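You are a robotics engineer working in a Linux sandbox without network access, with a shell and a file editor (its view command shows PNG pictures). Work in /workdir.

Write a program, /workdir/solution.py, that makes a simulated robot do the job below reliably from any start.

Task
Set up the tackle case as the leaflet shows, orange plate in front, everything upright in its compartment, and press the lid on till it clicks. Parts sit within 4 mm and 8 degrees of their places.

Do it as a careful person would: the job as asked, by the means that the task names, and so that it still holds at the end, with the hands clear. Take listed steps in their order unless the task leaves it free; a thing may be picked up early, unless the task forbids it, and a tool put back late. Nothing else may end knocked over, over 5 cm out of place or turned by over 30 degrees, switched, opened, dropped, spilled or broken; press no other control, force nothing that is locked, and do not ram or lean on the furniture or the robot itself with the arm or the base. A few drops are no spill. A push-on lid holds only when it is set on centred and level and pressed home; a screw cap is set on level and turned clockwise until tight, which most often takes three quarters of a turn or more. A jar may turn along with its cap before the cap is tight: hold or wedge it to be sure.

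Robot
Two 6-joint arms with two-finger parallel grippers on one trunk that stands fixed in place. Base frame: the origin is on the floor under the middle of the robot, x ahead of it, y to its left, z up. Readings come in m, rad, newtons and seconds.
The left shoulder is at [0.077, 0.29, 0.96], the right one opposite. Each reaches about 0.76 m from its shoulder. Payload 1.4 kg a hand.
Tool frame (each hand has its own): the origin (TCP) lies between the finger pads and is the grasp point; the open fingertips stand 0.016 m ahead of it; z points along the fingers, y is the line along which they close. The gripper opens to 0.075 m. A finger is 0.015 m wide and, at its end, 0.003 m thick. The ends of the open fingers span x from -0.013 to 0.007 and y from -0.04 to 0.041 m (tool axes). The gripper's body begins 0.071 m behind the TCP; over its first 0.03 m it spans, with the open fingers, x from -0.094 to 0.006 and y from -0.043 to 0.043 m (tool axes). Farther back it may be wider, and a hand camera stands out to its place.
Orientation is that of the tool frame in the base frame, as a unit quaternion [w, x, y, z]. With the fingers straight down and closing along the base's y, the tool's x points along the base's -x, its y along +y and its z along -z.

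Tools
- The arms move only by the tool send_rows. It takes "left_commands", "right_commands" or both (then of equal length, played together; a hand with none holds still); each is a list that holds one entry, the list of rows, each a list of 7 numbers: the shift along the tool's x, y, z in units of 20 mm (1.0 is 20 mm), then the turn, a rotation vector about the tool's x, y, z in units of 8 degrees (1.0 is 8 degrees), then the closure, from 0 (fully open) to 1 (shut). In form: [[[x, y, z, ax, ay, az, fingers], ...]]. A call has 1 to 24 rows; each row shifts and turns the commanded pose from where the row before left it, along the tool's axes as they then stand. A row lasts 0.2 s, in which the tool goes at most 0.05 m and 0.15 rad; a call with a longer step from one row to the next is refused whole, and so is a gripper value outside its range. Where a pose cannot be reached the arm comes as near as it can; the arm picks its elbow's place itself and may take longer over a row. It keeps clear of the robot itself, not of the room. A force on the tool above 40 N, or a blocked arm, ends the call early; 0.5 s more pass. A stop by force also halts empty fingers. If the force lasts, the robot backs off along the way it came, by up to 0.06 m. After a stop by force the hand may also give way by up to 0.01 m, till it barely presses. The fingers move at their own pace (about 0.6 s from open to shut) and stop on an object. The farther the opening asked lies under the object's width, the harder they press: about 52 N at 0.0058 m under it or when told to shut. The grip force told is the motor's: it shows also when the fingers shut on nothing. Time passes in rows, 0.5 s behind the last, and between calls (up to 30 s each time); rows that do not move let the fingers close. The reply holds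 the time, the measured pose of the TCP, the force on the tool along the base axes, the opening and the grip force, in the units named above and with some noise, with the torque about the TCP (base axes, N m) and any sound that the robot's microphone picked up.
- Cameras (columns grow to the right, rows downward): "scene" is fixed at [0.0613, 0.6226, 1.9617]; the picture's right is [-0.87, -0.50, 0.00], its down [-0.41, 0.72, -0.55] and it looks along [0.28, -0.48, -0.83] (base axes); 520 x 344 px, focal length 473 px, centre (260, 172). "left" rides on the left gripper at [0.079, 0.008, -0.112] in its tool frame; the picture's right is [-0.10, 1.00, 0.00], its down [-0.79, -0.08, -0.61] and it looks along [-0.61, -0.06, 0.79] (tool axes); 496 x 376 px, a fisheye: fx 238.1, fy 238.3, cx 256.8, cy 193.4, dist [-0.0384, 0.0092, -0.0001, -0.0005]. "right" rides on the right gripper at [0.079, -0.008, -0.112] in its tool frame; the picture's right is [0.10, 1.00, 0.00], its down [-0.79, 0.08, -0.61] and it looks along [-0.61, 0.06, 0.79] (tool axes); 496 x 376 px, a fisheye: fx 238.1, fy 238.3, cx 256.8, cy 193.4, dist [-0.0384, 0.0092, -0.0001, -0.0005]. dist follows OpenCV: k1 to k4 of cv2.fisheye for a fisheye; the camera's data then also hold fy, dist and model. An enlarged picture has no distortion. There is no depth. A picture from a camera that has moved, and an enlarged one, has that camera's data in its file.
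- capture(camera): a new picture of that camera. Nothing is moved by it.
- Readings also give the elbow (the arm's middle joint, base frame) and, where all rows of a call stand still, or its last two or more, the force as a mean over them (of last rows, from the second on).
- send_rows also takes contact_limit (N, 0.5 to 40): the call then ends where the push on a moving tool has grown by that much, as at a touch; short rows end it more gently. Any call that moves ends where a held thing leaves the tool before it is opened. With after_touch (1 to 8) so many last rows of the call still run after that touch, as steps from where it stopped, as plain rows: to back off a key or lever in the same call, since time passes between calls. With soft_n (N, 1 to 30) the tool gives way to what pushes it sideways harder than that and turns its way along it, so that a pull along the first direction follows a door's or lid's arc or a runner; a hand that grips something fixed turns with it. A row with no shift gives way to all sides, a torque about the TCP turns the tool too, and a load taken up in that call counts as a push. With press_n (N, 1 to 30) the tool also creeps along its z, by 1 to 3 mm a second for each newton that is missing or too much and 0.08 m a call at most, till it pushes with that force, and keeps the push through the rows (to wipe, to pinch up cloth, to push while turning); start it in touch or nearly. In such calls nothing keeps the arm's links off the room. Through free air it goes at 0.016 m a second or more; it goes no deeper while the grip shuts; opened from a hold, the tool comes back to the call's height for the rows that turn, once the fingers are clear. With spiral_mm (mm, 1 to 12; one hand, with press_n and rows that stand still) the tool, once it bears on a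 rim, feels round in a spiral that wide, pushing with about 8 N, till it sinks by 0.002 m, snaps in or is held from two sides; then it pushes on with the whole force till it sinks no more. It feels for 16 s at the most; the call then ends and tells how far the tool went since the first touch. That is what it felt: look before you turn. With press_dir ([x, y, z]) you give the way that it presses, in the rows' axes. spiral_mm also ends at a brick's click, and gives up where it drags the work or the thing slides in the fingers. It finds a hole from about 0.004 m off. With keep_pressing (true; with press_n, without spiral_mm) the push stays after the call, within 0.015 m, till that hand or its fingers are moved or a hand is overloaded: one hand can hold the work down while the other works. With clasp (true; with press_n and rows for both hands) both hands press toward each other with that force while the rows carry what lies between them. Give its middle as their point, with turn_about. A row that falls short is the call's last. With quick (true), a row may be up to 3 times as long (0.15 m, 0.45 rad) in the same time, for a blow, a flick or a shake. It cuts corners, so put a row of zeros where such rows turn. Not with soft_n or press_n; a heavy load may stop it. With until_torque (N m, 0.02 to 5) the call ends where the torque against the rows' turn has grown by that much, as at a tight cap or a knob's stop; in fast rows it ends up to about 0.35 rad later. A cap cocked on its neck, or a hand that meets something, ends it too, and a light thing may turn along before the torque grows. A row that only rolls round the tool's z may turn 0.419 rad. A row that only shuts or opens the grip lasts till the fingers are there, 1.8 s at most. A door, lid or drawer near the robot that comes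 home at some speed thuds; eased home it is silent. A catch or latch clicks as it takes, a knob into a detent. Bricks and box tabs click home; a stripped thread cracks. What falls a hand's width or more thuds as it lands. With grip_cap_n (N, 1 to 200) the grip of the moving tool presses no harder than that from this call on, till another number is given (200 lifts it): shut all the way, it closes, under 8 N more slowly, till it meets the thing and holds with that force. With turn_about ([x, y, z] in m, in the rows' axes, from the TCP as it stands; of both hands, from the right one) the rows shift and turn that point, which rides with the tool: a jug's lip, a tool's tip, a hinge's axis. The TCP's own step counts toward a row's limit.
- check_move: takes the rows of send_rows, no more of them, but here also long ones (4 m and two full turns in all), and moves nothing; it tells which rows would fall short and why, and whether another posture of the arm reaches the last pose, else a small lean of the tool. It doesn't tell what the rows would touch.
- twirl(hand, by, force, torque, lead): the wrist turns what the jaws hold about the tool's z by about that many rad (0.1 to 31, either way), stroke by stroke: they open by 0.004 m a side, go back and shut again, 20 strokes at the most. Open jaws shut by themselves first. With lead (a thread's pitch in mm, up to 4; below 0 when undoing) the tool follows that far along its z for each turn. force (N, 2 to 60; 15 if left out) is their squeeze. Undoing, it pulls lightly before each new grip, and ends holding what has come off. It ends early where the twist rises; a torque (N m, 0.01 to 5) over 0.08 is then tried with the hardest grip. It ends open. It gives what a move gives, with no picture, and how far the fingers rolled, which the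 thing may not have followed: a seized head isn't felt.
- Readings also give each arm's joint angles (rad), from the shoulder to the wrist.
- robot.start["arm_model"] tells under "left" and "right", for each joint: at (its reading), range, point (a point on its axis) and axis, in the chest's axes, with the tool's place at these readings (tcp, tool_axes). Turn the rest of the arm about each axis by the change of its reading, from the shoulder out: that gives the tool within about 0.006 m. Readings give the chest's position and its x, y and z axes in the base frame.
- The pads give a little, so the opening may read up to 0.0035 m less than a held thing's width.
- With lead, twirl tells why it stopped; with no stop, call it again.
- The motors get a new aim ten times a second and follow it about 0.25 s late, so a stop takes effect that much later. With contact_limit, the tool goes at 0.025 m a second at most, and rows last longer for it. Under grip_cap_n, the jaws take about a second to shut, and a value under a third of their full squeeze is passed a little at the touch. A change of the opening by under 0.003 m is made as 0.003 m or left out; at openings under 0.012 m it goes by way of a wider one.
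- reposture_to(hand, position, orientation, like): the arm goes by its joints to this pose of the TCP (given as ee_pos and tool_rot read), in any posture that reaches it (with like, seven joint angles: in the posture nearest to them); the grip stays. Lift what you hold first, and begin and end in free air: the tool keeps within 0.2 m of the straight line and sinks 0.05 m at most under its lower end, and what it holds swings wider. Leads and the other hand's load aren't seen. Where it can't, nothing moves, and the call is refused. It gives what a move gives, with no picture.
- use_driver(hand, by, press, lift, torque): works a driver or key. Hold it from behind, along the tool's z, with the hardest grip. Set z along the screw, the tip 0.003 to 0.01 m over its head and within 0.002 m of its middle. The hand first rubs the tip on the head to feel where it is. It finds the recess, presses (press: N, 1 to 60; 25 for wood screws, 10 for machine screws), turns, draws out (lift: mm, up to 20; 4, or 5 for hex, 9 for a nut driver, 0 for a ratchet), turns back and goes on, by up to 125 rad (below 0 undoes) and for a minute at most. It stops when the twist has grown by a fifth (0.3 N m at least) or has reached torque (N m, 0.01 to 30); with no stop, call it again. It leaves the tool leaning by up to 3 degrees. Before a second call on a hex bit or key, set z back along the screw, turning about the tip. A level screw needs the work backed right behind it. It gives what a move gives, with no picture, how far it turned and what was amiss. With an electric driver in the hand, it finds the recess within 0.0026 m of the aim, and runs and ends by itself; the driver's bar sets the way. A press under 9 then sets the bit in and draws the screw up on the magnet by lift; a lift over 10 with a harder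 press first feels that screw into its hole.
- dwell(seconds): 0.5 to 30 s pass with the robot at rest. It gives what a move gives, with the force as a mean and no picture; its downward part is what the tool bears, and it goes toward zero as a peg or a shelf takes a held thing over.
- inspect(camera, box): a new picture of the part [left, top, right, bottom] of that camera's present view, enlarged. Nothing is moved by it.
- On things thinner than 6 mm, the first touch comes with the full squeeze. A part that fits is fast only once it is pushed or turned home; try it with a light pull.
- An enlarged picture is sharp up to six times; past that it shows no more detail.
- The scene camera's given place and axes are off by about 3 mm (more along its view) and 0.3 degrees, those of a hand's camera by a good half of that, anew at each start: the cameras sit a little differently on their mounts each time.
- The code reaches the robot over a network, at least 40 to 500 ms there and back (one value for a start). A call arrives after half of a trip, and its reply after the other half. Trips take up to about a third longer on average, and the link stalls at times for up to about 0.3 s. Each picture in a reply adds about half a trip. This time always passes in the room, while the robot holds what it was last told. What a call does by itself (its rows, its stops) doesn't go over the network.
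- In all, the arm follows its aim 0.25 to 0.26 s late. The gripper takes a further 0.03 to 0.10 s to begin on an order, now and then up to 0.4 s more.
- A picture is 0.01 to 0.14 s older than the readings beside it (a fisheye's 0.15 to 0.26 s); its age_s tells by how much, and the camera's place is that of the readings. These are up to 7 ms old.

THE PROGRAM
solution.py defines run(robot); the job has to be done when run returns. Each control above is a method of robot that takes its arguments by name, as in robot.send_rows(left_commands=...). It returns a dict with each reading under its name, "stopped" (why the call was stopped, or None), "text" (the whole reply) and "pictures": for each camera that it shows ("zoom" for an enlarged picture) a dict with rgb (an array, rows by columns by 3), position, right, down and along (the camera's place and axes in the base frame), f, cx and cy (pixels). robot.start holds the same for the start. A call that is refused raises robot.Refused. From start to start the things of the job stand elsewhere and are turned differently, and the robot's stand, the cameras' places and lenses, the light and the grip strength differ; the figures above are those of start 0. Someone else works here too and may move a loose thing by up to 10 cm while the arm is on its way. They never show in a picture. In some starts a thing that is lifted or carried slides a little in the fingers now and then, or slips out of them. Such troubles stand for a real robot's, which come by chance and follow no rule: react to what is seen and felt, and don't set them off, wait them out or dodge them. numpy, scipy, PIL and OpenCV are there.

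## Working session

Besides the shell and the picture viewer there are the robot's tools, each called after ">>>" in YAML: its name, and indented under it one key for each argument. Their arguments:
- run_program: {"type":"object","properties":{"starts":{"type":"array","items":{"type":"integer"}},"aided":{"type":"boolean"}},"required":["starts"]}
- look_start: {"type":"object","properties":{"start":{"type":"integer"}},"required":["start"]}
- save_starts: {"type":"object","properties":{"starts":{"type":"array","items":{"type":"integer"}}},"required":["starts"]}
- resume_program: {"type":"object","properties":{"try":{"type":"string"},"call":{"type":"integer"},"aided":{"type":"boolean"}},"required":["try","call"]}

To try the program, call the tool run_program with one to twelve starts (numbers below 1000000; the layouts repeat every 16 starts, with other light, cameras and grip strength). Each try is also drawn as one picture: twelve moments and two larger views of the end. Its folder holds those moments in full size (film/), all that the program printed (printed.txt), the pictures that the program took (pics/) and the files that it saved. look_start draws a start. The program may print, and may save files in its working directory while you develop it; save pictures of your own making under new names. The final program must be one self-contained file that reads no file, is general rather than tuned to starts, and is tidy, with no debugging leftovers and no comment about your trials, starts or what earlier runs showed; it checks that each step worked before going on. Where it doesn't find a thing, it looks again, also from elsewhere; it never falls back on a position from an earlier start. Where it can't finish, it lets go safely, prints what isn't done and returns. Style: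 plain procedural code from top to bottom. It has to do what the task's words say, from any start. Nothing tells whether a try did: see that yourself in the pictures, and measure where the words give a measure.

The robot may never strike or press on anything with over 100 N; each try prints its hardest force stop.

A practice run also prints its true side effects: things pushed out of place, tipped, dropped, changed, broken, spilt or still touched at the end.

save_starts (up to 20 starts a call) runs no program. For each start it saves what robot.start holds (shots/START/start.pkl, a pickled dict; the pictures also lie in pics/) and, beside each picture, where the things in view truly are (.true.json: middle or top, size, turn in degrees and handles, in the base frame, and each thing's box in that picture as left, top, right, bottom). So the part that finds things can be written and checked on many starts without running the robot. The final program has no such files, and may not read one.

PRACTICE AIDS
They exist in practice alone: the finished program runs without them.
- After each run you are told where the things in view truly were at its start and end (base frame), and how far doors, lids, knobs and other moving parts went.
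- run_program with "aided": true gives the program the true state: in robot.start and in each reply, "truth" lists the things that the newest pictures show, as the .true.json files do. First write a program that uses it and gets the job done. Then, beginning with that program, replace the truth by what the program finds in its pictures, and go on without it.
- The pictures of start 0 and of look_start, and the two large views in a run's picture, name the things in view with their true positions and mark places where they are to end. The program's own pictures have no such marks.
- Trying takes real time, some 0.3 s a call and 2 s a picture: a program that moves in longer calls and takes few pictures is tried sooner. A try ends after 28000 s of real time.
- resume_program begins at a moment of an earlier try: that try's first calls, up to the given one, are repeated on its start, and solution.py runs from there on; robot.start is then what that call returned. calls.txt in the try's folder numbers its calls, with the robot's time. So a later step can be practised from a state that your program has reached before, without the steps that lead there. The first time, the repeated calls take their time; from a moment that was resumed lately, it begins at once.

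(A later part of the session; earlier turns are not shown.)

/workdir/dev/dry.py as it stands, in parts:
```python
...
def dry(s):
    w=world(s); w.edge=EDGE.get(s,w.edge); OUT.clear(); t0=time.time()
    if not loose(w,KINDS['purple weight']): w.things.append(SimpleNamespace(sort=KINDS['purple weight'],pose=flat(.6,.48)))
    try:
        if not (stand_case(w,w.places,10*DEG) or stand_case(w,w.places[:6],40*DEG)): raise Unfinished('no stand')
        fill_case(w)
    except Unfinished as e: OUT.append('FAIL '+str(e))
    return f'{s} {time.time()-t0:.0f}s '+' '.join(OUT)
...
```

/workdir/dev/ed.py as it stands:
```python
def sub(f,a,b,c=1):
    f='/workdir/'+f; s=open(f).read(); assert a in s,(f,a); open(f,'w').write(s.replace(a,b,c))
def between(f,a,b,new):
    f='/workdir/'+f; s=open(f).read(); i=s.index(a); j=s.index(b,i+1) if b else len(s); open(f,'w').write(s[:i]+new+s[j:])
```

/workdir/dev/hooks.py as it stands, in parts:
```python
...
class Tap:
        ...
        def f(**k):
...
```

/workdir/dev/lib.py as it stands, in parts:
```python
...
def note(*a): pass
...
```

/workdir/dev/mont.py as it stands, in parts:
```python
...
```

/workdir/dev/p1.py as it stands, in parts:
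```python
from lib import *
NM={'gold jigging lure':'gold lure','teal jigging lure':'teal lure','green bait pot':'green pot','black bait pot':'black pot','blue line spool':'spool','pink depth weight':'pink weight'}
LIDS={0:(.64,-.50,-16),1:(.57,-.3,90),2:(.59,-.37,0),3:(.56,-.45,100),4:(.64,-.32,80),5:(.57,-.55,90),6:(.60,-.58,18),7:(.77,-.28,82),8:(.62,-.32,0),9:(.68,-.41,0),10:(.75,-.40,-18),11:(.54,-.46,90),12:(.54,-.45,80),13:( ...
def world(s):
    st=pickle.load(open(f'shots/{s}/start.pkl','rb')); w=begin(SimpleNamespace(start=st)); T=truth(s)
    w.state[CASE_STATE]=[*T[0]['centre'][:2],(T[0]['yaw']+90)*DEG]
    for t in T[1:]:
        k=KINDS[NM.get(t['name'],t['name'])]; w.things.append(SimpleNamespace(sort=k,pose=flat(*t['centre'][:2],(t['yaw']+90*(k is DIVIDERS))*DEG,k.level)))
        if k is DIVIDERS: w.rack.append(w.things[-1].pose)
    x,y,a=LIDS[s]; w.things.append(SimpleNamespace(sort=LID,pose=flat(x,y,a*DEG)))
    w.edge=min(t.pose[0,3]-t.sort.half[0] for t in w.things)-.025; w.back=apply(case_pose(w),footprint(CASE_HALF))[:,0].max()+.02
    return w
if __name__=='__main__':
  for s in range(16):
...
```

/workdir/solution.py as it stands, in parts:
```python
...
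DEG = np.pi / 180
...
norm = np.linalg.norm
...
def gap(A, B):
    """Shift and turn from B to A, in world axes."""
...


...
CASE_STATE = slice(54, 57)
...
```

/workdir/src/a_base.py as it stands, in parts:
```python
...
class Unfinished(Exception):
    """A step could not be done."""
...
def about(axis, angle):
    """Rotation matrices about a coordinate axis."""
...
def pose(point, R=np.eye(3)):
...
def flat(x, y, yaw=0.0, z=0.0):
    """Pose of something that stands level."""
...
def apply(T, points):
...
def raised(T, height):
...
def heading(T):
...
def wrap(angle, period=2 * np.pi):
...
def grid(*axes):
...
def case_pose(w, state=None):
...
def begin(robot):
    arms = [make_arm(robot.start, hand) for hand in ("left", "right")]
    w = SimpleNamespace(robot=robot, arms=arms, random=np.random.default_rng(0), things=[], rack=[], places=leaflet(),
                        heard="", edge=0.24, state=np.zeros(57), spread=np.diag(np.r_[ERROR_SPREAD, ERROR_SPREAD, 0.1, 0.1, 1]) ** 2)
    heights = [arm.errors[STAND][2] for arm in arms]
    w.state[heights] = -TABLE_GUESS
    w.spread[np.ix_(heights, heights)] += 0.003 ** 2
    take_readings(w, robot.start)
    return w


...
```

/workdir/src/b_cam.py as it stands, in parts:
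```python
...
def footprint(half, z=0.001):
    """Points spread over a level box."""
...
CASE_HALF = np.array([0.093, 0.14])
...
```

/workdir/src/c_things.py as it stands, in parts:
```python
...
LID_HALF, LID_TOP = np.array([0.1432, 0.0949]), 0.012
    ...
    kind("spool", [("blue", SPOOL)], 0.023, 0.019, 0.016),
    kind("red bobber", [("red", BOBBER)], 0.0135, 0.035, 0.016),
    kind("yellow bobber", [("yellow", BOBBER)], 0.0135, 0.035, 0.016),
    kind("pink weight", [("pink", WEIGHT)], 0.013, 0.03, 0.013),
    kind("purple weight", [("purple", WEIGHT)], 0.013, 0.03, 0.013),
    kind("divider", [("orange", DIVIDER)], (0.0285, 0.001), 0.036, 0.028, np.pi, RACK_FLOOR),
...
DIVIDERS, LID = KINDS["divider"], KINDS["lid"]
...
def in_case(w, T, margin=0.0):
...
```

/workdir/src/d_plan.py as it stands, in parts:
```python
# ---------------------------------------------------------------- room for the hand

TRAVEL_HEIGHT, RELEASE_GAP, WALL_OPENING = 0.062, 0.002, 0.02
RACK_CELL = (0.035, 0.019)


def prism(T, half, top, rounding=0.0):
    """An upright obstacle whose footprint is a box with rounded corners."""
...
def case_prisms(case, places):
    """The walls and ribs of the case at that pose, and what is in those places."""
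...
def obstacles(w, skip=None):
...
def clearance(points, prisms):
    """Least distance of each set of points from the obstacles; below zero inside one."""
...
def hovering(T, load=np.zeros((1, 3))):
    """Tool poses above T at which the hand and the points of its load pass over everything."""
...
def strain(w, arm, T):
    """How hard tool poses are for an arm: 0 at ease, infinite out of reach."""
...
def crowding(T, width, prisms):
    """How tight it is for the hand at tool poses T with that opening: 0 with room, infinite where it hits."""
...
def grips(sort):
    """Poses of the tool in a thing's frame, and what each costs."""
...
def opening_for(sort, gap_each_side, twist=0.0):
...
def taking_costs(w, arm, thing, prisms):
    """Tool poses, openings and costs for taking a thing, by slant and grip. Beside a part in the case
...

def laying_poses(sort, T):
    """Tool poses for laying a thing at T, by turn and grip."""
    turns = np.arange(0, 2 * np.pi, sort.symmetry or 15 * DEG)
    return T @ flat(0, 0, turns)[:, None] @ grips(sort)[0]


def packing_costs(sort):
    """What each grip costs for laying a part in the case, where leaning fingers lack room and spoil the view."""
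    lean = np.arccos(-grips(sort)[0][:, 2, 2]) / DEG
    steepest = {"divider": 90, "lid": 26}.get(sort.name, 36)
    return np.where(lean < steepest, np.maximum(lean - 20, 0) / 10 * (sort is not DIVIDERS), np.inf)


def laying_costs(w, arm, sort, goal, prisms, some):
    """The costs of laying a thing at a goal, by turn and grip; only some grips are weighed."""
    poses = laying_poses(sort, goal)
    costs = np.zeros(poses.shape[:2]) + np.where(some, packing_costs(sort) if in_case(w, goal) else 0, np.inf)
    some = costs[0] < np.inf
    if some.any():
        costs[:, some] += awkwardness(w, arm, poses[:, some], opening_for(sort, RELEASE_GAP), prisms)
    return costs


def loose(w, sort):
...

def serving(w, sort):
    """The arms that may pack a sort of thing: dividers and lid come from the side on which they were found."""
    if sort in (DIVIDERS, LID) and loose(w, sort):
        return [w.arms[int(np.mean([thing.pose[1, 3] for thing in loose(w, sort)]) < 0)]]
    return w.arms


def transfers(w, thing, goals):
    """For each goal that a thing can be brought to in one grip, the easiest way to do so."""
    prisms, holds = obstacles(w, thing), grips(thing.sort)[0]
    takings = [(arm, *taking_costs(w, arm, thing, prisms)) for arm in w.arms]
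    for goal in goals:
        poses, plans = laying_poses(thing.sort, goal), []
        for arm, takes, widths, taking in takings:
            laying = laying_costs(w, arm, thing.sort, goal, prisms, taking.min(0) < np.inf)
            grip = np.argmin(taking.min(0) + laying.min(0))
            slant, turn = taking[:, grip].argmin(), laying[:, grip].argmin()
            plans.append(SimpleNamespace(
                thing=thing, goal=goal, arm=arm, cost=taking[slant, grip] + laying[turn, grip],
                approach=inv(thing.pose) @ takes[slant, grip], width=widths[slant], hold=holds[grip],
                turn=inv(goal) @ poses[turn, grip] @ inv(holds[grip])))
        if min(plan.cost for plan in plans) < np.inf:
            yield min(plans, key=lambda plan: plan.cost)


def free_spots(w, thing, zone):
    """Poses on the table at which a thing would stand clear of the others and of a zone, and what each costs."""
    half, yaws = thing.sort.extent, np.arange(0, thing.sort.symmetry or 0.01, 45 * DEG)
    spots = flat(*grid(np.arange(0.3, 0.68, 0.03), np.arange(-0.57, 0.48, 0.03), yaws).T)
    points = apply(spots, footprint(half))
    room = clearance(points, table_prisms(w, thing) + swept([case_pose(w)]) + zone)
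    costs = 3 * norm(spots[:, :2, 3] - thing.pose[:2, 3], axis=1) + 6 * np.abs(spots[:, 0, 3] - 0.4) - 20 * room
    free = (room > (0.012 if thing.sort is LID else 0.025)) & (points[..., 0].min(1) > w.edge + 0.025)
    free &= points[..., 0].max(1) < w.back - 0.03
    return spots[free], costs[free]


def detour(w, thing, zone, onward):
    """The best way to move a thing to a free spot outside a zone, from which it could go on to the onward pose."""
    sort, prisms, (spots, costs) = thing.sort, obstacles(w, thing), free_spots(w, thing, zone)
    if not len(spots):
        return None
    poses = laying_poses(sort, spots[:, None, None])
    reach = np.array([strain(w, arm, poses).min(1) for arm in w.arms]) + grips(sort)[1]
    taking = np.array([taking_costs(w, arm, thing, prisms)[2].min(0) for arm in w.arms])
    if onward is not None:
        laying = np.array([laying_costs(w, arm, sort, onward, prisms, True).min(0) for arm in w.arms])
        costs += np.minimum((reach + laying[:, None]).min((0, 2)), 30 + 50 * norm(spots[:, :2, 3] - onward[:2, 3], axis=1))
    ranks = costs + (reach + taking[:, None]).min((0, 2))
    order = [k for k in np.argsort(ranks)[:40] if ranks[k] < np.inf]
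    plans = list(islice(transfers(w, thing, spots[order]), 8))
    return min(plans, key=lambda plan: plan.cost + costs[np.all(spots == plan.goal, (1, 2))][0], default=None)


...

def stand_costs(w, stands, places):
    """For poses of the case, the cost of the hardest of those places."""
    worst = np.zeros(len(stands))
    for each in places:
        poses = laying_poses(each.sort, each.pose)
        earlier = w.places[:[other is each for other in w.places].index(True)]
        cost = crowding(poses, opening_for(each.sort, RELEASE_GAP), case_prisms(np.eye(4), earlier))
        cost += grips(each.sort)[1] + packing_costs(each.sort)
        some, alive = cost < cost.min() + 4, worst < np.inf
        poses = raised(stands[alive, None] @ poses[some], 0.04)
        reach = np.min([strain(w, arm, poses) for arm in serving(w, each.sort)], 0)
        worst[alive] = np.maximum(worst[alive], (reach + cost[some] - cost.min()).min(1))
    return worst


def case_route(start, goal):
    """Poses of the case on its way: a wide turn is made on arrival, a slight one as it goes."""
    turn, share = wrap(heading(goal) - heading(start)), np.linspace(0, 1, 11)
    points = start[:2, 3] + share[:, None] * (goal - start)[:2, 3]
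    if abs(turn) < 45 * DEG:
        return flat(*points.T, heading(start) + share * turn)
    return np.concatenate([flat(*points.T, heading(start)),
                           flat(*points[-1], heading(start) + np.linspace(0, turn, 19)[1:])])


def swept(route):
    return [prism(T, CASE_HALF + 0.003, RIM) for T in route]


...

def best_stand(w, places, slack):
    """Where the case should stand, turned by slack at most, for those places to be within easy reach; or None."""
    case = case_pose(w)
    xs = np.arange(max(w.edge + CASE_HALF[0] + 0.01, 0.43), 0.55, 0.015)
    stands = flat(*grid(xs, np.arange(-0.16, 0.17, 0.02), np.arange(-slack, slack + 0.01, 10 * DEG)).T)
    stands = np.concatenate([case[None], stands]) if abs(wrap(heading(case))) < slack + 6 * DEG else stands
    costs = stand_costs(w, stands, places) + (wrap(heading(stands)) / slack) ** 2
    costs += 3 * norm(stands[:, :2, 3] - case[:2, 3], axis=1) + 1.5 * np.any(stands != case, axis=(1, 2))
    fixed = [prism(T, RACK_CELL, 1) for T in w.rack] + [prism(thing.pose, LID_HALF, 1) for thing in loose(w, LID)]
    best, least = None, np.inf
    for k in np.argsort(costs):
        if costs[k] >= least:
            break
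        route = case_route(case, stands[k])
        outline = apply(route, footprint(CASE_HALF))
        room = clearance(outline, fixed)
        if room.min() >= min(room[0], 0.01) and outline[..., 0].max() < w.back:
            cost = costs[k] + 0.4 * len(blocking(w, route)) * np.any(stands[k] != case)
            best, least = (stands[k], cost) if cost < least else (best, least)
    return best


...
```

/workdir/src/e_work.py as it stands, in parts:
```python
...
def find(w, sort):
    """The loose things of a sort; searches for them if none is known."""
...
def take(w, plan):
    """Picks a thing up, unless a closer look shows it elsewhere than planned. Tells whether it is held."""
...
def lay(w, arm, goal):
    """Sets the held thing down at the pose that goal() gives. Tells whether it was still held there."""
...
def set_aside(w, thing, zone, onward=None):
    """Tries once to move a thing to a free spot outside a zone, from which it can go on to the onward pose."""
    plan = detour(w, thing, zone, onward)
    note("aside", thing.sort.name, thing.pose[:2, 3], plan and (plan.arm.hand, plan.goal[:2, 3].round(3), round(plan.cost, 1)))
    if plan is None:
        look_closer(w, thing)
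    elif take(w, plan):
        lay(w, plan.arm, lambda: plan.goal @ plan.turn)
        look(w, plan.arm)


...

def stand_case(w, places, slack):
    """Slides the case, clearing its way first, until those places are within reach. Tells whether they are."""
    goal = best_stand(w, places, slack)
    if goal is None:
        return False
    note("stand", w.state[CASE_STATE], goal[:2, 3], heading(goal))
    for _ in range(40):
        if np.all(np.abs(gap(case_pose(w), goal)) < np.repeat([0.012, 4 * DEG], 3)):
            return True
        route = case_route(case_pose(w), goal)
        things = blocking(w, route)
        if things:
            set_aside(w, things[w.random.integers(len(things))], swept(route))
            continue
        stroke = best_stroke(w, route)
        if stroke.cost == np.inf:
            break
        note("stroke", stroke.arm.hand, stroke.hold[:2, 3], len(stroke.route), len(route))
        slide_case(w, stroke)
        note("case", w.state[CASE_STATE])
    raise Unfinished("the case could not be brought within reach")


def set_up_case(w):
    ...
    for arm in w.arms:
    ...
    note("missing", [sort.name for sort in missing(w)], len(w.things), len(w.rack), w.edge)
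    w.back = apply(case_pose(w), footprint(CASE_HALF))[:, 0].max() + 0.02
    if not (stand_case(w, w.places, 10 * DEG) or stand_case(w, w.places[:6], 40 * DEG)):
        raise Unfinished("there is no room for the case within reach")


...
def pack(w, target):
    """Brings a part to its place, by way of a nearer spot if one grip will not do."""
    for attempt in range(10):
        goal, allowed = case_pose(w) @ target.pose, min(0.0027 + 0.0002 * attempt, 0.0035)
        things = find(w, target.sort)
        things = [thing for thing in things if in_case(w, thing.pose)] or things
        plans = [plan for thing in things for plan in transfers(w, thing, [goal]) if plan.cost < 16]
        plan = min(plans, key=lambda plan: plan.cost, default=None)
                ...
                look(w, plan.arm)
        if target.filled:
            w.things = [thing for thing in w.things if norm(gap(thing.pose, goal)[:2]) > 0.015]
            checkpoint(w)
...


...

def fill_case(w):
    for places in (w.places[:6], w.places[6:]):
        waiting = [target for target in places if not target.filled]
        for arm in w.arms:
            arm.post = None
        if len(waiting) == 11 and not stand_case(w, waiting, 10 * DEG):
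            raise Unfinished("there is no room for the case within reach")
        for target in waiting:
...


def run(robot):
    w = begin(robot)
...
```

```bash
cd /workdir; cat > dev/map.py <<'EOF'
from lib import *
from p1 import world
COL={'gold lure':(0,200,230),'teal lure':(160,160,0),'green pot':(0,160,0),'black pot':(0,0,0),'spool':(200,60,0),'red bobber':(0,0,220),'yellow bobber':(0,220,220),'pink weight':(180,120,255),'purple weight':(160,0,120),'divider':(0,120,255),'lid':(150,150,150)}
def draw(w,title='',k=330):
    im=np.full((int(.75*k),int(1.5*k),3),255,np.uint8); f=lambda p:np.int32(np.stack([(.65-p[...,1])*k,(.92-p[...,0])*k],-1))
    for a in w.arms:
        for r in(.48,.607): cv2.circle(im,tuple(f(a.base)),int(r*k),(225,225,225))
    box=lambda T,h:f(apply(T,np.array([[h[0],h[1],0],[h[0],-h[1],0],[-h[0],-h[1],0],[-h[0],h[1],0]])))
    cv2.polylines(im,[box(case_pose(w),CASE_HALF)],True,(80,80,80),2)
    cv2.line(im,tuple(f(np.array([w.edge,.65]))),tuple(f(np.array([w.edge,-.85]))),(0,0,0))
    for t in w.things:
        if t.sort.symmetry: cv2.fillPoly(im,[box(t.pose,t.sort.half)],COL[t.sort.name])
        else: cv2.circle(im,tuple(f(t.pose[:2,3])),int(t.sort.half[0]*k),COL[t.sort.name],-1)
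        if t.sort is LID: cv2.polylines(im,[box(t.pose,LID_HALF)],True,COL['lid'])
    cv2.putText(im,title,(3,14),0,.5,(0,0,0)); cv2.rectangle(im,(0,0),(im.shape[1]-1,im.shape[0]-1),(0,0,0)); return im
if __name__=='__main__':
    ims=[draw(world(s),str(s),250) for s in range(16)]
    cv2.imwrite('v/a.png',np.vstack([np.hstack(ims[i:i+4]) for i in range(0,16,4)]))
EOF
python3 dev/map.py
```

```text
(no output)
```

View /workdir/v/a.png

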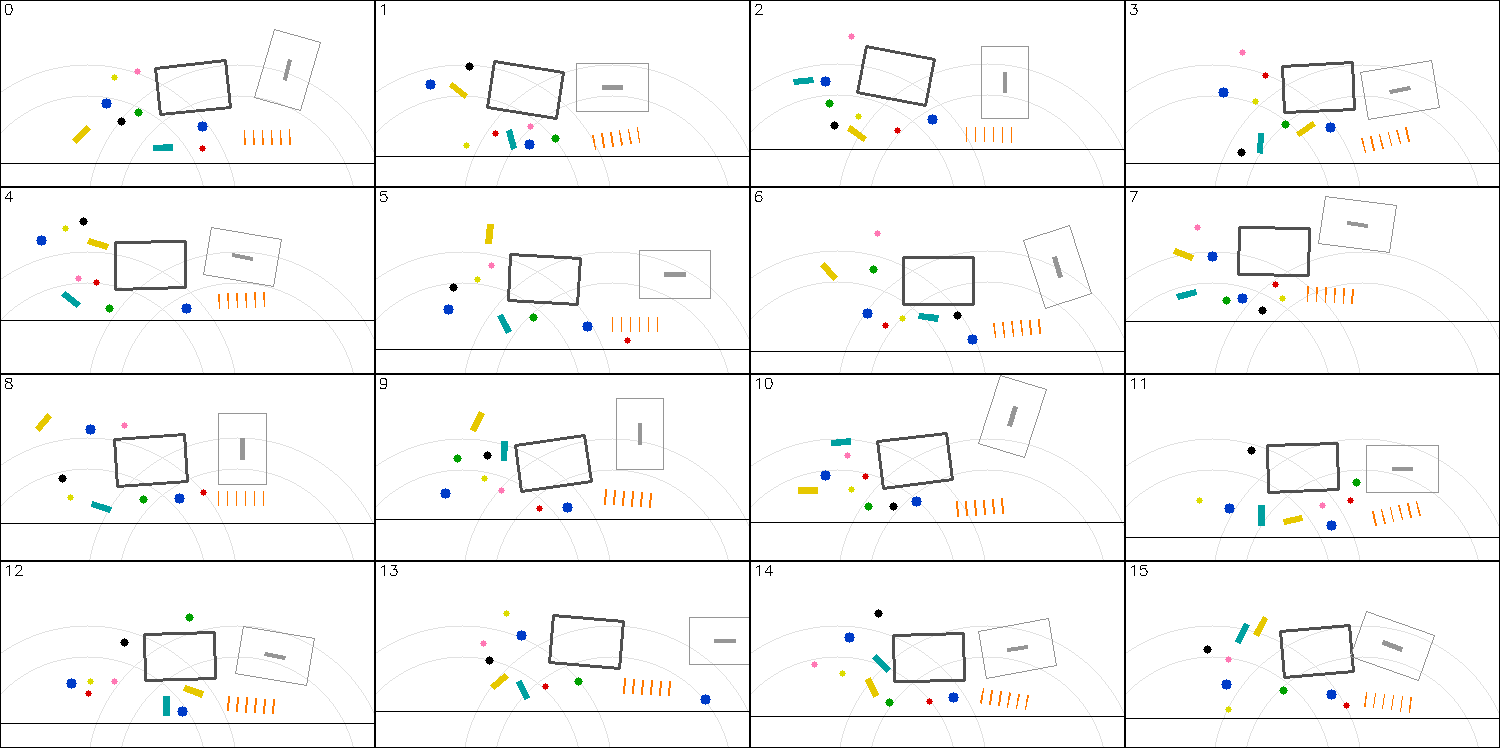

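```bash
cd /workdir; cat > /tmp/e.py <<'EOF'
import sys; sys.path.insert(0,'dev')
from ed import *
f='src/d_plan.py'
between(f,'def serving(w, sort):','def transfers(','''def fetching_costs(w, arm, sort):
    """What each grip costs for getting hold of a sort of thing. Small parts can be set down on the way and
    taken anew, the lid only by the same hand, dividers not at all."""
    things, anew = loose(w, sort), grips(sort)[1] + 3
    if not things:
        return anew
    direct = np.min([taking_costs(w, arm, thing, [])[2].min(0) for thing in things], 0)
    same_side = things[0].pose[1, 3] * arm.side > 0
    return direct if sort is DIVIDERS or (sort is LID and not same_side) else np.minimum(direct, anew - same_side)


''')
between(f,'    if onward is not None:\n        laying','    ranks = costs','''    if onward is not None:
        laying = np.array([laying_costs(w, arm, sort, onward, prisms, True).min(0) for arm in w.arms])
        remaining = (reach + laying[:, None]).min((0, 2))
        relaying = 6 + (reach + remaining[:, None]).min(1)
        remaining = np.minimum(remaining, (reach + relaying[:, None]).min((0, 2)))
        costs += np.minimum(remaining, 40 + 50 * norm(spots[:, :2, 3] - onward[:2, 3], axis=1))
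    costs += 10 * (np.abs(gap(spots, thing.pose)) < np.repeat([0.025, 0.3], 3)).all(1)
''')
between(f,'def stand_costs(','def case_route(','''def stand_costs(w, stands, places):
    """For poses of the case, what it costs to fill those places; the hardest ones count most."""
    total = np.zeros(len(stands))
    for each in places:
        poses = laying_poses(each.sort, each.pose)
        earlier = w.places[:[other is each for other in w.places].index(True)]
        inside = crowding(poses, opening_for(each.sort, RELEASE_GAP), case_prisms(np.eye(4), earlier))
        inside += packing_costs(each.sort)
        alive, options = total < np.inf, []
        for arm in w.arms:
            cost = inside - inside.min() + fetching_costs(w, arm, each.sort)
            some = cost < min(cost.min() + 5, 12)
            options.append(strain(w, arm, raised(stands[alive, None] @ poses[some], 0.04)) + cost[some])
        total[alive] += np.hstack(options).min(1, initial=np.inf) ** 3
    return total ** (1 / 3)


''')
sub(f,"np.arange(max(w.edge + CASE_HALF[0] + 0.01, 0.43), 0.55, 0.015)","np.arange(max(w.edge + CASE_HALF[0] + 0.003, 0.43), 0.55, 0.015)")
EOF
python3 /tmp/e.py; cat > /tmp/t.py <<'EOF'
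import sys; sys.path.insert(0,'/workdir/dev')
from lib import *
from p1 import world
for s in map(int,sys.argv[1:]):
    w=world(s); print(s,'edge',round(w.edge,3),'rack',w.rack[0][:2,3],w.rack[-1][:2,3],heading(w.rack[0])/DEG)
    for places,slack in((w.places,10),(w.places[:6],40),(w.places[6:],10)):
        t0=time.time(); S=best_stand(w,places,slack*DEG)
        print(None if S is None else (np.round([*S[:2,3],heading(S)/DEG],3),np.array([stand_costs(w,S[None],[p])[0] for p in places]).round(1)),round(time.time()-t0))
EOF
python3 /tmp/t.py 4 7 0
```

```text
4 edge 0.387 rack [ 0.463 -0.227] [ 0.469 -0.407] 2.0
(array([ 0.483, -0.   ,  0.   ]), array([0.4, 0.4, 0. , 0.1, 0.1, 0.1, 3.2, 3.8, 0. , 0.1, 0.1, 3. , 0. , 2.1, 0.1, 3. , 2.1])) 19
(array([ 0.483, -0.02 , 10.   ]), array([0.2, 0. , 0. , 0.1, 0. , 0. ])) 1
(array([ 0.483, -0.   ,  0.   ]), array([3.2, 3.8, 0. , 0.1, 0.1, 3. , 0. , 2.1, 0.1, 3. , 2.1])) 14
7 edge 0.381 rack [ 0.492 -0.081] [ 0.482 -0.26 ] -3.0
None 8
(array([0.538, 0.16 , 0.   ]), array([0.5, 0.5, 0.5, 0.5, 0.5, 0.5])) 2
None 7
0 edge 0.266 rack [ 0.369 -0.329] [ 0.372 -0.509] 1.0
(array([ 0.46, -0.1 ,  0.  ]), array([0.1, 0.1, 0. , 0.1, 0.1, 0. , 3.2, 0. , 0. , 0. , 0. , 2.1, 0.1, 0.6, 2.8, 3. , 2. ])) 15
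(array([ 0.569, -0.122,  6.   ]), array([0.8, 0.2, 0. , 0. , 0. , 0. ])) 1
(array([ 0.46, -0.1 ,  0.  ]), array([3.2, 0. , 0. , 0. , 0. , 2.1, 0.1, 0.6, 2.8, 3. , 2. ])) 14
```

```bash
cd /workdir; cat > /tmp/e.py <<'EOF'
import sys; sys.path.insert(0,'dev')
from ed import *
f='src/d_plan.py'
sub(f,"direct = np.min([taking_costs(w, arm, thing, [])[2].min(0) for thing in things], 0)","direct = np.max([taking_costs(w, arm, thing, [])[2].min(0) for thing in things], 0)")
between(f,'    steepest = {"divider": 90','def laying_costs','''    if sort is DIVIDERS:
        return 0 * lean
    return np.where(lean > 36, np.inf, np.maximum(0.6 * (lean - 25) if sort is LID else 0.1 * (lean - 20), 0))


''')
between(f,'def case_route(','def swept(','''def case_route(w, goal):
    """Poses of the case on its way past rack and lid: straight if it can, else sideways first; or None.
    A wide turn is made on arrival, a slight one as it goes."""
    start, share = case_pose(w), np.linspace(0, 1, 11)
    turn = wrap(heading(goal) - heading(start))
    fixed = [prism(T, RACK_CELL, 1) for T in w.rack] + [prism(thing.pose, LID_HALF, 1) for thing in loose(w, LID)]
    for haste in (1, 2, 5):
        points = start[:2, 3] + np.c_[share, np.minimum(haste * share, 1)] * (goal - start)[:2, 3]
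        route = flat(*points.T, heading(start) + share * turn * (abs(turn) < 45 * DEG))
        if abs(turn) >= 45 * DEG:
            route = np.concatenate([route, route[-1] @ flat(0, 0, np.linspace(0, turn, 19)[1:])])
        outline = apply(route, footprint(CASE_HALF))
        room = clearance(outline, fixed)
        if room.min() >= min(room[0], 0.008) and outline[..., 0].max() < w.back:
            return route
    return None


''')
between(f,"    fixed = [prism(T, RACK_CELL, 1) for T in w.rack] + [prism(thing.pose, LID_HALF, 1) for thing in loose(w, LID)]\n    best, least","            cost = costs[k]",'''    best, least = None, np.inf
    for k in np.argsort(costs):
        if costs[k] >= least:
            break
        route = case_route(w, stands[k])
        if route is not None:
''')
sub(f,"np.arange(-0.16, 0.17, 0.02)","np.arange(-0.16, 0.17, 0.015)")
f='src/e_work.py'
sub(f,"""        route = case_route(case_pose(w), goal)
""","""        route = case_route(w, goal)
        if route is None:
            return stand_case(w, places, slack)
""")
sub(f,"if plan.cost < 16]","if plan.cost < limit]")
sub(f,"        things = find(w, target.sort)\n","        limit = 5 + 5 * attempt if target.sort is LID else 16\n        things = find(w, target.sort)\n")
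sub('dev/p1.py','''w.edge=min(t.pose[0,3]-t.sort.half[0] for t in w.things)-.025''','''w.edge=min(t.pose[0,3]-t.sort.half[0] for t in w.things)-.03''')
EOF
python3 /tmp/e.py; python3 /tmp/t.py 7
```

```text
7 edge 0.376 rack [ 0.492 -0.081] [ 0.482 -0.26 ] -3.0
(array([0.472, 0.095, 0.   ]), array([2.7, 4.2, 0.1, 1.8, 0.1, 0.1, 2.3, 1.5, 0. , 2. , 2. , 0. , 0. , 0. , 2.1, 3.1, 6.8])) 19
(array([ 0.472,  0.11 , 20.   ]), array([2.7, 1.7, 0.2, 0.3, 0.1, 0.1])) 8
(array([0.472, 0.095, 0.   ]), array([2.3, 1.5, 0. , 2. , 2. , 0. , 0. , 0. , 2.1, 3.1, 6.8])) 16
```

```bash
cd /workdir; cat > /tmp/e.py <<'EOF'
import sys; sys.path.insert(0,'dev')
from ed import *
f='src/d_plan.py'
between(f,'def stand_costs(','def case_route(','''def stand_costs(w, stands):
    """For poses of the case, what it costs to fill its places; the hardest ones count most."""
    total = np.zeros(len(stands))
    for index, each in enumerate(w.places):
        poses = laying_poses(each.sort, each.pose)
        inside = crowding(poses, opening_for(each.sort, RELEASE_GAP), case_prisms(np.eye(4), w.places[:index]))
        inside += packing_costs(each.sort)
        alive, options = total < np.inf, []
        for arm in w.arms:
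            cost = inside - inside.min() + fetching_costs(w, arm, each.sort)
            some = cost < min(cost.min() + 7, 12)
            options.append(strain(w, arm, raised(stands[alive, None] @ poses[some], 0.04)) + cost[some])
        total[alive] += np.hstack(options).min(1, initial=np.inf) ** 3
    return total ** (1 / 3)


''')
between(f,'def best_stand(','    best, least = None','''def best_stand(w):
    """Where the case should stand, plate in front, for all its places to be within easy reach; or None."""
    case, nearest = case_pose(w), w.edge + CASE_HALF[0] + 0.005
    xs = np.arange(max(nearest - 0.015, 0.43), 0.54, 0.015)
    stands = flat(*grid(xs, np.arange(-0.16, 0.17, 0.015), np.array([-8, 0, 8]) * DEG).T)
    stands = np.concatenate([case[None], stands]) if abs(wrap(heading(case))) < 12 * DEG else stands
    costs = stand_costs(w, stands) + 35 * wrap(heading(stands)) ** 2 + 300 * np.maximum(nearest - stands[:, 0, 3], 0)
    costs += 3 * norm(stands[:, :2, 3] - case[:2, 3], axis=1) + 1.5 * np.any(stands != case, axis=(1, 2))
''')
f='src/e_work.py'
between(f,'def stand_case(','        things = blocking','''def stand_case(w):
    """Slides the case, clearing its way first, until its places are within reach and its plate is in front."""
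    w.back = apply(case_pose(w), footprint(CASE_HALF))[:, 0].max() + 0.02
    goal = None
    for _ in range(40):
        if goal is None or case_route(w, goal) is None:
            goal = best_stand(w)
            note("stand", w.state[CASE_STATE], goal is not None and np.r_[goal[:2, 3], heading(goal)])
        if goal is None:
            break
        if np.all(np.abs(gap(case_pose(w), goal)) < np.repeat([0.008, 3 * DEG], 3)):
            return
        route = case_route(w, goal)
''')
between(f,'    w.back = apply(case_pose(w), footprint(CASE_HALF))[:, 0].max() + 0.02\n    if not','\n\n# ------','    stand_case(w)\n')
between(f,'def fill_case(w):','def run(','''def fill_case(w):
    for target in w.places:
        if not target.filled:
            pack(w, target)


''')
sub(f,"""        if target.filled:
            w.things""","""        if target.filled:
            w.things""")
sub(f,"""    for attempt in range(10):
        goal, allowed""","""    if target.sort is not DIVIDERS:
        for arm in w.arms:
            arm.post = None
    for attempt in range(10):
        goal, allowed""")
sub('dev/dry.py',"        if not (stand_case(w,w.places,10*DEG) or stand_case(w,w.places[:6],40*DEG)): raise Unfinished('no stand')","        stand_case(w)")
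EOF
python3 /tmp/e.py; (time python3 dev/dry.py 4 7 0 2 3 5 6 8) 2>&1
```

```text
4 33s spool:r(43,-9,62)>(44,-50,0)[0] CASE(48,-1,0) gold lure:l(69,25,73)>(41,45,90)[7] teal lure:l(47,36,-129)>(44,30,-135)[0] teal lure:r(44,30,-135)>(44,-56,180)[8] spool:l(70,48,67)>(47,45,0)[2] black pot:l(78,31,156)>(44,33,0)[8] yellow bobber:l(75,38,6)>(44,45,0)[3] lid:r[3,15]
7 67s yellow bobber:l(47,2,137)>(41,33,0)[0] black pot:r(42,10,-119)>(44,-35,0)[0] spool:l(47,18,92)>(53,30,0)[0] green pot:l(46,24,-29)>(56,39,0)[0] red bobber:l(53,4,-87)>(41,39,0)[0] CASE(47,9,0) gold lure:l(64,41,-112)>(65,18,135)[2] gold lure:l(65,18,135)>(65,18,180)[2] gold lure:l(65,18,180)>(65,15,180)[1] gold lure:l(65,15,180)>(65,18,180)[1] gold lure:l(65,18,180)>(65,15,180)[1] gold lure:l(65,15,180)>(65,18,180)[1] gold lure:l(65,18,180)>(65,15,180)[1] gold lure:l(65,15,180)>(65,18,180)[1] gold lure:l(65,18,180)>(65,15,180)[1] gold lure:l(65,15,180)>(65,18,180)[1] FAIL the gold lure could not be put in its place
0 41s spool:r(41,-15,-84)>(32,-23,0)[0] green pot:l(47,9,74)>(32,21,0)[0] CASE(46,-2,0) lid:r(64,-50,-16)>(56,-38,90)[1] lid:r[0,20]
2 38s red bobber:l(39,5,-71)>(38,42,0)[0] spool:r(44,-8,-113)>(38,-53,0)[0] CASE(46,-1,56) CASE(46,-1,0) teal lure:l(59,43,96)>(35,21,-90)[2] pink weight:l(77,24,-65)>(41,24,0)[7] lid:r[0,20]
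3 42s spool:r(41,-17,-170)>(38,-56,0)[0] green pot:l(42,0,-102)>(41,21,0)[0] gold lure:l(40,-7,125)>(38,30,180)[0] CASE(43,-7,0) gold lure:l(38,30,180)>(38,33,-90)[0] pink weight:l(70,18,81)>(41,15,0)[2] lid:r[0,20]
5 34s green pot:l(40,1,-116)>(38,24,0)[0] teal lure:l(37,13,-150)>(38,45,-135)[0] CASE(44,0,0) gold lure:l(73,19,174)>(47,24,90)[7] teal lure:l(38,45,-135)>(32,36,90)[0] lid:r[2,25]
6 40s yellow bobber:l(39,4,-89)>(38,30,0)[0] black pot:r(40,-17,-73)>(47,-32,0)[0] teal lure:l(39,-6,83)>(38,39,180)[0] CASE(44,-7,0) teal lure:l(38,39,180)>(32,21,-90)[0] pink weight:l(73,14,-55)>(41,15,0)[3] lid:r[3,25]
8 37s spool:r(42,-6,157)>(38,-50,0)[0] green pot:l(42,7,112)>(47,27,0)[0] CASE(43,3,0) gold lure:l(72,47,139)>(41,45,135)[12] spool:l(69,28,148)>(41,27,0)[1] pink weight:l(71,15,18)>(41,27,0)[2] lid:r[0,25]

real	2m56.001s
user	5m25.012s
sys	0m2.983s
```

```bash
cd /workdir; cat > /tmp/e.py <<'EOF'
import sys; sys.path.insert(0,'dev')
from ed import *
f='src/d_plan.py'
between(f,'def laying_poses(','def packing_costs','''def lays(sort):
    """Turns with which a thing may be set down, and what each costs. A lure may be tipped: it rocks upright."""
    yaw, tip = grid(np.arange(0, 2 * np.pi, sort.symmetry or 15 * DEG), [0, -12, 12] if sort.symmetry > np.pi else [0]).T
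    return flat(0, 0, yaw, 0.00012 * np.abs(tip)) @ pose([0, 0, 0], about(0, tip * DEG)), np.abs(tip)[:, None] / 4


def laying_poses(sort, T):
    """Tool poses for laying a thing at T, by turn and grip."""
    return T @ lays(sort)[0][:, None] @ grips(sort)[0]


''')
sub(f,"costs = np.zeros(poses.shape[:2]) + np.where(some,","costs = lays(sort)[1] + np.where(some,")
sub(f,"packing_costs(sort) if in_case(w, goal) else 0, np.inf)","packing_costs(sort) if in_case(w, goal) else 0 * grips(sort)[1], np.inf)")
sub(f,"reach = np.array([strain(w, arm, poses).min(1) for arm in w.arms]) + grips(sort)[1]","reach = np.array([(strain(w, arm, raised(poses, 0.06)) + lays(sort)[1]).min(1) for arm in w.arms]) + grips(sort)[1]")
sub(f,"inside += packing_costs(each.sort)","inside += packing_costs(each.sort) + lays(each.sort)[1]")
sub(f,"raised(stands[alive, None] @ poses[some], 0.04)","stands[alive, None] @ raised(hovering(poses[some]), 0.01)")
EOF
python3 /tmp/e.py; (time python3 dev/dry.py 7 4 9 11 12 14 15 1 10 13) 2>&1
```

```text
7 50s yellow bobber:l(47,2,137)>(41,33,0)[0] black pot:r(42,10,-119)>(44,-35,0)[0] spool:l(47,18,92)>(53,30,0)[0] green pot:l(46,24,-29)>(56,39,0)[0] red bobber:l(53,4,-87)>(41,39,0)[0] CASE(47,9,0) gold lure:l(64,41,-112)>(62,39,-90)[10] gold lure:l[14,35] pink weight:l(75,36,-11)>(41,36,0)[4] FAIL no grip for lid
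4 34s spool:r(43,-9,62)>(44,-50,0)[0] CASE(48,-1,0) gold lure:l(69,25,73)>(41,45,90)[7] teal lure:l(47,36,-129)>(44,30,-135)[0] teal lure:r(44,30,-135)>(44,-56,180)[8] spool:l(70,48,67)>(47,45,0)[2] black pot:l(78,31,156)>(44,33,0)[8] yellow bobber:l(75,38,6)>(44,45,0)[3] lid:r[3,15]
9 47s pink weight:l(45,14,19)>(38,24,0)[0] red bobber:l(38,0,1)>(35,33,0)[0] spool:r(38,-12,88)>(38,-56,0)[0] CASE(43,-2,-57) CASE(43,-2,0) gold lure:l(72,24,-26)>(47,45,0)[4] teal lure:l(61,13,178)>(41,18,-135)[0] FAIL no grip for lid
11 29s pink weight:r(39,-13,-16)>(32,-26,0)[0] teal lure:l(35,10,-1)>(38,45,45)[0] gold lure:l(33,-2,-79)>(47,24,-90)[0] CASE(43,0,0) lid:r[0,15]
12 36s spool:l(31,-8,-119)>(35,15,0)[0] teal lure:l(34,-1,-179)>(35,24,135)[0] gold lure:r(39,-12,70)>(41,-32,-90)[0] CASE(43,-5,0) teal lure:l(35,24,135)>(32,24,-90)[0] green pot:r(69,-10,177)>(59,-20,0)[2] black pot:l[7,35] lid:r[0,15]
14 42s red bobber:l(36,-6,112)>(38,24,0)[0] spool:r(37,-16,82)>(38,-56,0)[0] green pot:l(35,9,10)>(38,36,0)[0] CASE(43,-7,0) black pot:l(71,13,111)>(35,15,0)[2] lid:r[0,20]
15 30s spool:r(38,-17,11)>(38,-56,0)[0] green pot:l(40,1,-95)>(38,36,0)[0] CASE(44,0,0) gold lure:l(65,10,151)>(47,36,-90)[1] teal lure:l(63,18,155)>(38,-20,135)[1] lid:r[1,15]
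1 47s pink weight:l(41,2,9)>(41,27,0)[0] spool:l(34,3,-170)>(38,39,0)[0] green pot:r(36,-7,54)>(38,-50,0)[0] teal lure:l(36,10,16)>(32,21,45)[0] red bobber:l(38,16,-113)>(47,36,0)[0] CASE(43,1,0) lid:r[0,20]
10 35s black pot:l(39,7,-172)>(38,30,0)[0] spool:r(41,-1,86)>(38,-47,0)[0] green pot:l(39,17,57)>(38,21,0)[0] CASE(44,0,0) teal lure:l(64,28,-85)>(44,45,0)[6] lid:r(75,-40,-18)>(50,-53,0)[3] lid:r[0,15]
13 45s red bobber:l(42,-3,126)>(38,27,0)[0] green pot:r(44,-16,-62)>(32,-26,0)[0] teal lure:l(40,5,-156)>(38,36,180)[0] gold lure:l(43,15,131)>(38,21,180)[0] spool:l(62,6,-9)>(50,30,0)[1] CASE(43,-1,29) CASE(43,-1,0) gold lure:r[7,35] teal lure:l(38,36,180)>(38,39,90)[0] yellow bobber:l(71,12,-49)>(41,21,0)[2] lid:r(60,-75,90)>(56,-41,90)[7] lid:r[1,25]

real	3m35.967s
user	6m29.059s
sys	0m3.907s
```

```bash
cd /workdir; python3 dev/mont.py 3 1 shots/9/pics/*scene.png shots/7/pics/*scene.png shots/4/pics/*scene.png shots/13/pics/*scene.png shots/8/pics/*scene.png shots/10/pics/*scene.png
```

```text
(no output)
```

View /workdir/v/a.png

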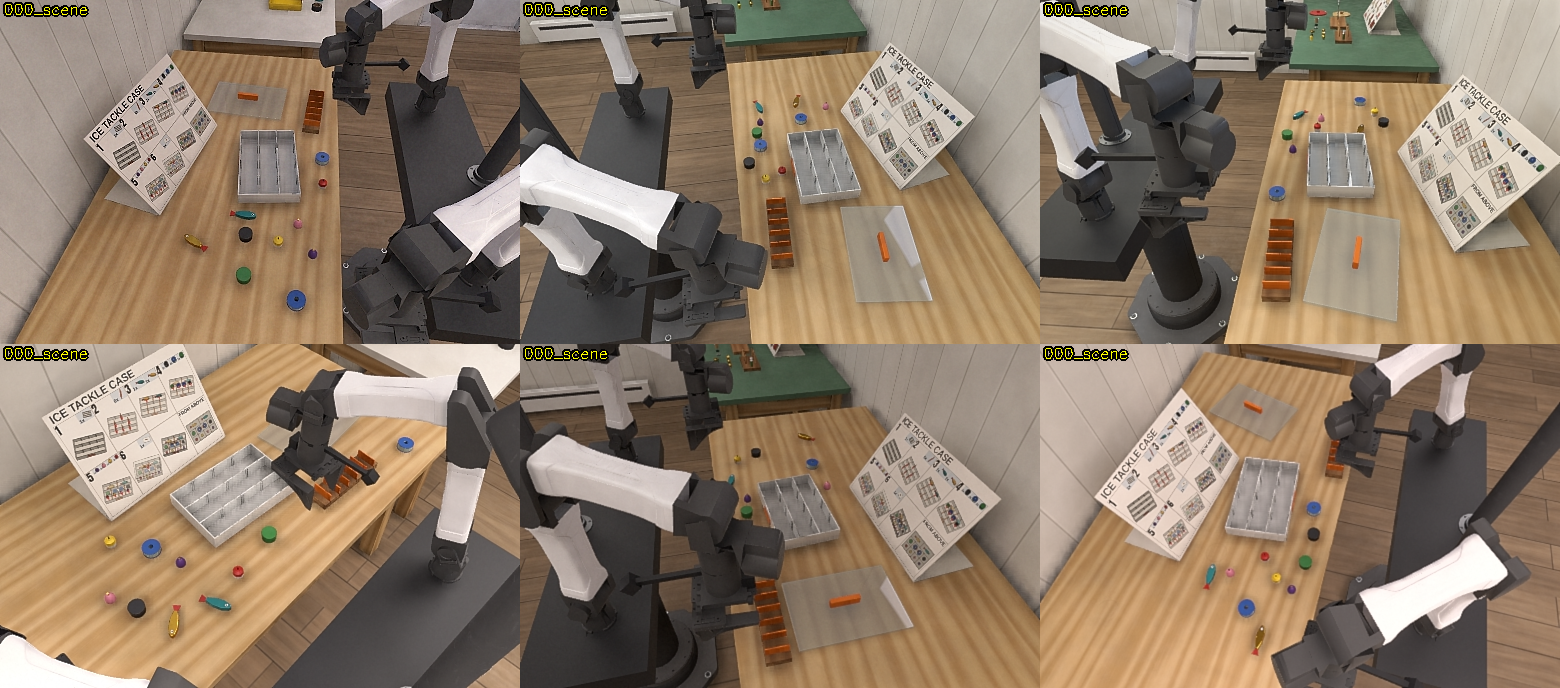

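```bash
cd /workdir; cat > /tmp/e.py <<'EOF'
import sys; sys.path.insert(0,'dev')
from ed import *
f='src/d_plan.py'
sub(f,"np.arange(-0.57, 0.48, 0.03), yaws)","w.middle + np.arange(-0.6, 0.61, 0.03), yaws)")
sub(f,"free &= points[..., 0].max(1) < w.back - 0.03","free &= points[..., 0].max(1) < w.back - 0.05 * (thing.sort is not LID)")
f='src/e_work.py'
sub(f,"    w.back = apply(case_pose(w), footprint(CASE_HALF))[:, 0].max() + 0.02\n","    w.middle, w.back = case_pose(w)[1, 3], apply(case_pose(w), footprint(CASE_HALF))[:, 0].max() + 0.04\n")
EOF
python3 /tmp/e.py; cat > /tmp/t.py <<'EOF'
import sys; sys.path.insert(0,'/workdir/dev')
from lib import *
from p1 import world
w=world(7); w.things=[]; w.state[CASE_STATE]=[.47,.09,0]
for p in w.places[:6]: p.filled=True
p=w.places[6]; goal=case_pose(w)@p.pose; P=laying_poses(p.sort,goal); H=grips(p.sort)[0]; lean=np.arccos(-H[:,2,2])/DEG*np.sign(H[:,0,2]*np.sign(-H[:,0,0]))
for arm in w.arms:
    c=laying_costs(w,arm,p.sort,goal,obstacles(w),True); k=c.min(0)<np.inf
    print(arm.hand,lean[k]); print(c[:,k].round(1))
print(crowding(P,opening_for(p.sort,RELEASE_GAP),obstacles(w))[:,k:=(np.abs(lean)<36)].round(1) if 0 else '')
k=np.abs(lean)<36; print(lean[k]); print(crowding(P[:,k],opening_for(p.sort,RELEASE_GAP),obstacles(w)).round(1))
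EOF
sed -i '/k:=/d' /tmp/t.py; python3 /tmp/t.py
```

```text
left [  0.  10.  20.  30.  15.  25.  35. -10.   0.  10.  15.]
[[1.4 1.5 1.5 2.1 1.3 2.  2.8 1.4 1.5 2.2 3.2]
 [inf inf inf inf inf inf inf inf inf inf inf]
 [inf inf inf inf inf inf inf inf inf inf inf]]
right []
[]
[-20. -10.   0.  10.  20.  30.  15.  25.  35. -20. -10.   0.  10.  20.  30.  15.  25.  35.]
[[inf 1.8 1.3 1.5 1.5 1.1 1.3 1.4 1.2 inf 1.4 1.3 1.2 1.1 1.  1.1 1.1 0.7]
 [inf inf inf inf inf inf inf inf inf inf inf inf inf inf inf inf inf inf]
 [inf inf inf inf inf inf inf inf inf inf inf inf inf inf inf inf inf inf]]
```

```bash
cd /workdir; python3 - <<'EOF'
import sys; sys.path.insert(0,'dev')
from ed import *
sub('src/d_plan.py',"[0, -12, 12] if sort.symmetry > np.pi","[0, -7, 7] if sort.symmetry > np.pi")
sub('src/d_plan.py',"np.abs(tip)[:, None] / 4","np.abs(tip)[:, None] / 3")
EOF
(time python3 dev/dry.py 7 9 4 13) 2>&1
```

```text
7 46s yellow bobber:l(47,2,137)>(41,32,0)[0] black pot:l(42,10,-119)>(44,53,0)[0] spool:l(47,18,92)>(44,65,0)[0] green pot:l(46,24,-29)>(47,29,0)[0] red bobber:l(53,4,-87)>(41,41,0)[0] CASE(47,9,0) gold lure:l(64,41,-112)>(44,59,180)[2] pink weight:l(75,36,-11)>(41,56,0)[3] FAIL no grip for lid
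9 42s pink weight:l(45,14,19)>(38,23,0)[0] red bobber:l(38,0,1)>(35,32,0)[0] spool:r(38,-12,88)>(38,-57,0)[0] CASE(43,-2,-57) CASE(43,-2,0) gold lure:l(72,24,-26)>(41,50,0)[4] teal lure:l(61,13,178)>(44,26,-90)[1] lid:r(68,-41,0)>(44,-66,90)[1] lid:r[0,20]
4 36s spool:r(43,-9,62)>(44,-52,0)[0] CASE(48,-1,0) gold lure:l(69,25,73)>(44,49,45)[7] teal lure:l(47,36,-129)>(56,19,-135)[0] teal lure:l(56,19,-135)>(47,28,-135)[0] teal lure:l(47,28,-135)>(56,19,-135)[0] teal lure:l(56,19,-135)>(47,28,-135)[0] teal lure:l(47,28,-135)>(56,19,-135)[0] teal lure:l(56,19,-135)>(47,28,-135)[0] teal lure:l(47,28,-135)>(56,19,-135)[0] teal lure:l(56,19,-135)>(47,28,-135)[0] teal lure:l(47,28,-135)>(56,19,-135)[0] teal lure:l(56,19,-135)>(47,28,-135)[0] FAIL the teal lure could not be put in its place
13 48s red bobber:l(42,-3,126)>(38,25,0)[0] green pot:r(44,-16,-62)>(32,-25,0)[0] teal lure:l(40,5,-156)>(38,34,180)[0] gold lure:l(43,15,131)>(44,25,-90)[0] spool:l(62,6,-9)>(50,37,0)[1] CASE(43,-1,29) CASE(43,-1,0) teal lure:l(38,34,180)>(38,37,90)[0] yellow bobber:l(71,12,-49)>(41,22,0)[2] lid:r(60,-75,90)>(44,-67,0)[7] lid:r[0,25]

real	1m35.565s
user	2m49.568s
sys	0m2.406s
```

```bash
cd /workdir; python3 - <<'EOF'
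import sys; sys.path.insert(0,'dev')
from ed import *
f='src/d_plan.py'
sub(f,"things, anew = loose(w, sort), grips(sort)[1] + 3","things, anew = loose(w, sort), grips(sort)[1] + 2")
sub(f,"np.minimum(direct, anew - same_side)","np.minimum(direct, anew + 5 * (not same_side))")
between(f,"    poses = laying_poses(sort, spots[:, None, None])","    taking = np","""    poses = laying_poses(sort, spots[:, None, None])
    reach = np.array([strain(w, arm, raised(poses, 0.06)) for arm in w.arms])
    some = reach.min(0) < np.inf
    reach[:, some] += np.where(clearance(apply(poses[some], UNDERSIDE), swept([case_pose(w)])) > 0.003, 0, np.inf)
    reach = (reach + lays(sort)[1]).min(2) + grips(sort)[1]
""")
sub(f,"    costs += 10 * (np.abs(gap(spots, thing.pose)) < np.repeat([0.025, 0.3], 3)).all(1)\n","""    for T in [thing.pose] + [T for each, T in w.tried if each is sort and onward is not None]:
        costs += 10 * (np.abs(gap(spots, T)) < np.repeat([0.04, 0.3], 3)).all(1)
""")
sub(f,"RACK_CELL = (0.035, 0.019)\n","RACK_CELL = (0.035, 0.019)\nUNDERSIDE = np.array([[0.007, 0, -0.01], [0.007, 0, -0.04], [0.007, 0, -0.07], [0.05, 0, -0.108], [0.095, 0, -0.115]])\n")
sub('src/a_base.py',"things=[], rack=[], places","things=[], rack=[], tried=[], places")
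sub('src/e_work.py',"""    elif take(w, plan):
        lay(w, plan.arm, lambda: plan.goal @ plan.turn)
""","""    elif take(w, plan):
        lay(w, plan.arm, lambda: plan.goal @ plan.turn)
        w.tried.append((thing.sort, thing.pose))
""")
EOF
(time python3 dev/dry.py 4 7 0 2 3 5 6 8 12 15) 2>&1
```

```text
4 23s spool:r(43,-9,62)>(44,-52,0)[0] green pot:l(43,21,50)>(44,25,0)[0] CASE(48,6,0) FAIL no grip for gold lure
7 57s yellow bobber:l(47,2,137)>(41,32,0)[0] black pot:l(42,10,-119)>(44,53,0)[0] spool:l(47,18,92)>(44,65,0)[0] green pot:l(46,24,-29)>(47,29,0)[0] red bobber:l(53,4,-87)>(41,41,0)[0] CASE(47,9,0) gold lure:l(64,41,-112)>(44,59,180)[2] pink weight:l(75,36,-11)>(41,56,0)[3] FAIL no grip for lid
0 39s spool:r(41,-15,-84)>(32,-24,0)[0] green pot:l(47,9,74)>(32,20,0)[0] CASE(46,-2,0) lid:r(64,-50,-16)>(44,-66,0)[1] lid:r[0,20]
2 47s yellow bobber:l(45,21,148)>(38,42,0)[0] spool:r(44,-8,-113)>(50,-17,0)[0] red bobber:r(39,5,-71)>(38,-14,0)[0] gold lure:l(38,22,55)>(38,51,0)[0] CASE(43,6,28) CASE(43,6,0) pink weight:l(77,24,-65)>(41,30,0)[7] lid:r[0,20]
3 40s spool:r(41,-17,-170)>(38,-60,0)[0] green pot:l(42,0,-102)>(41,20,0)[0] gold lure:l(40,-7,125)>(38,29,180)[0] CASE(43,-7,0) gold lure:l(38,29,180)>(38,32,-90)[0] pink weight:l(70,18,81)>(41,14,0)[2] lid:r[0,20]
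5 40s green pot:l(40,1,-116)>(38,24,0)[0] teal lure:l(37,13,-150)>(38,45,-135)[0] CASE(44,1,0) gold lure:l(73,19,174)>(41,57,135)[7] teal lure:l(38,45,-135)>(38,54,-45)[0] lid:r[2,25]
6 48s yellow bobber:l(39,4,-89)>(38,28,0)[0] black pot:r(40,-17,-73)>(44,-31,0)[0] teal lure:l(39,-6,83)>(38,37,180)[0] CASE(44,-7,0) teal lure:l(38,37,180)>(32,19,-90)[1] pink weight:l(73,14,-55)>(41,16,0)[3] lid:r[3,25]
8 42s spool:r(42,-6,157)>(38,-52,0)[0] green pot:l(42,7,112)>(47,25,0)[0] CASE(43,3,0) gold lure:l(72,47,139)>(41,55,135)[12] spool:l(69,28,148)>(41,25,0)[1] pink weight:l(71,15,18)>(41,25,0)[2] lid:r[0,25]
12 36s spool:l(31,-8,-119)>(35,20,0)[0] teal lure:l(34,-1,-179)>(38,47,-135)[0] gold lure:r(39,-12,70)>(41,-30,-90)[0] CASE(43,-2,0) teal lure:l(38,47,-135)>(38,53,-45)[0] green pot:r(69,-10,177)>(59,-21,0)[2] lid:r[0,15]
15 31s spool:r(38,-17,11)>(38,-59,0)[0] green pot:l(40,1,-95)>(38,36,0)[0] CASE(43,1,0) gold lure:l(65,10,151)>(47,36,-90)[2] teal lure:l(63,18,155)>(41,-20,135)[1] lid:r[1,15]

real	3m35.733s
user	6m34.620s
sys	0m4.554s
```

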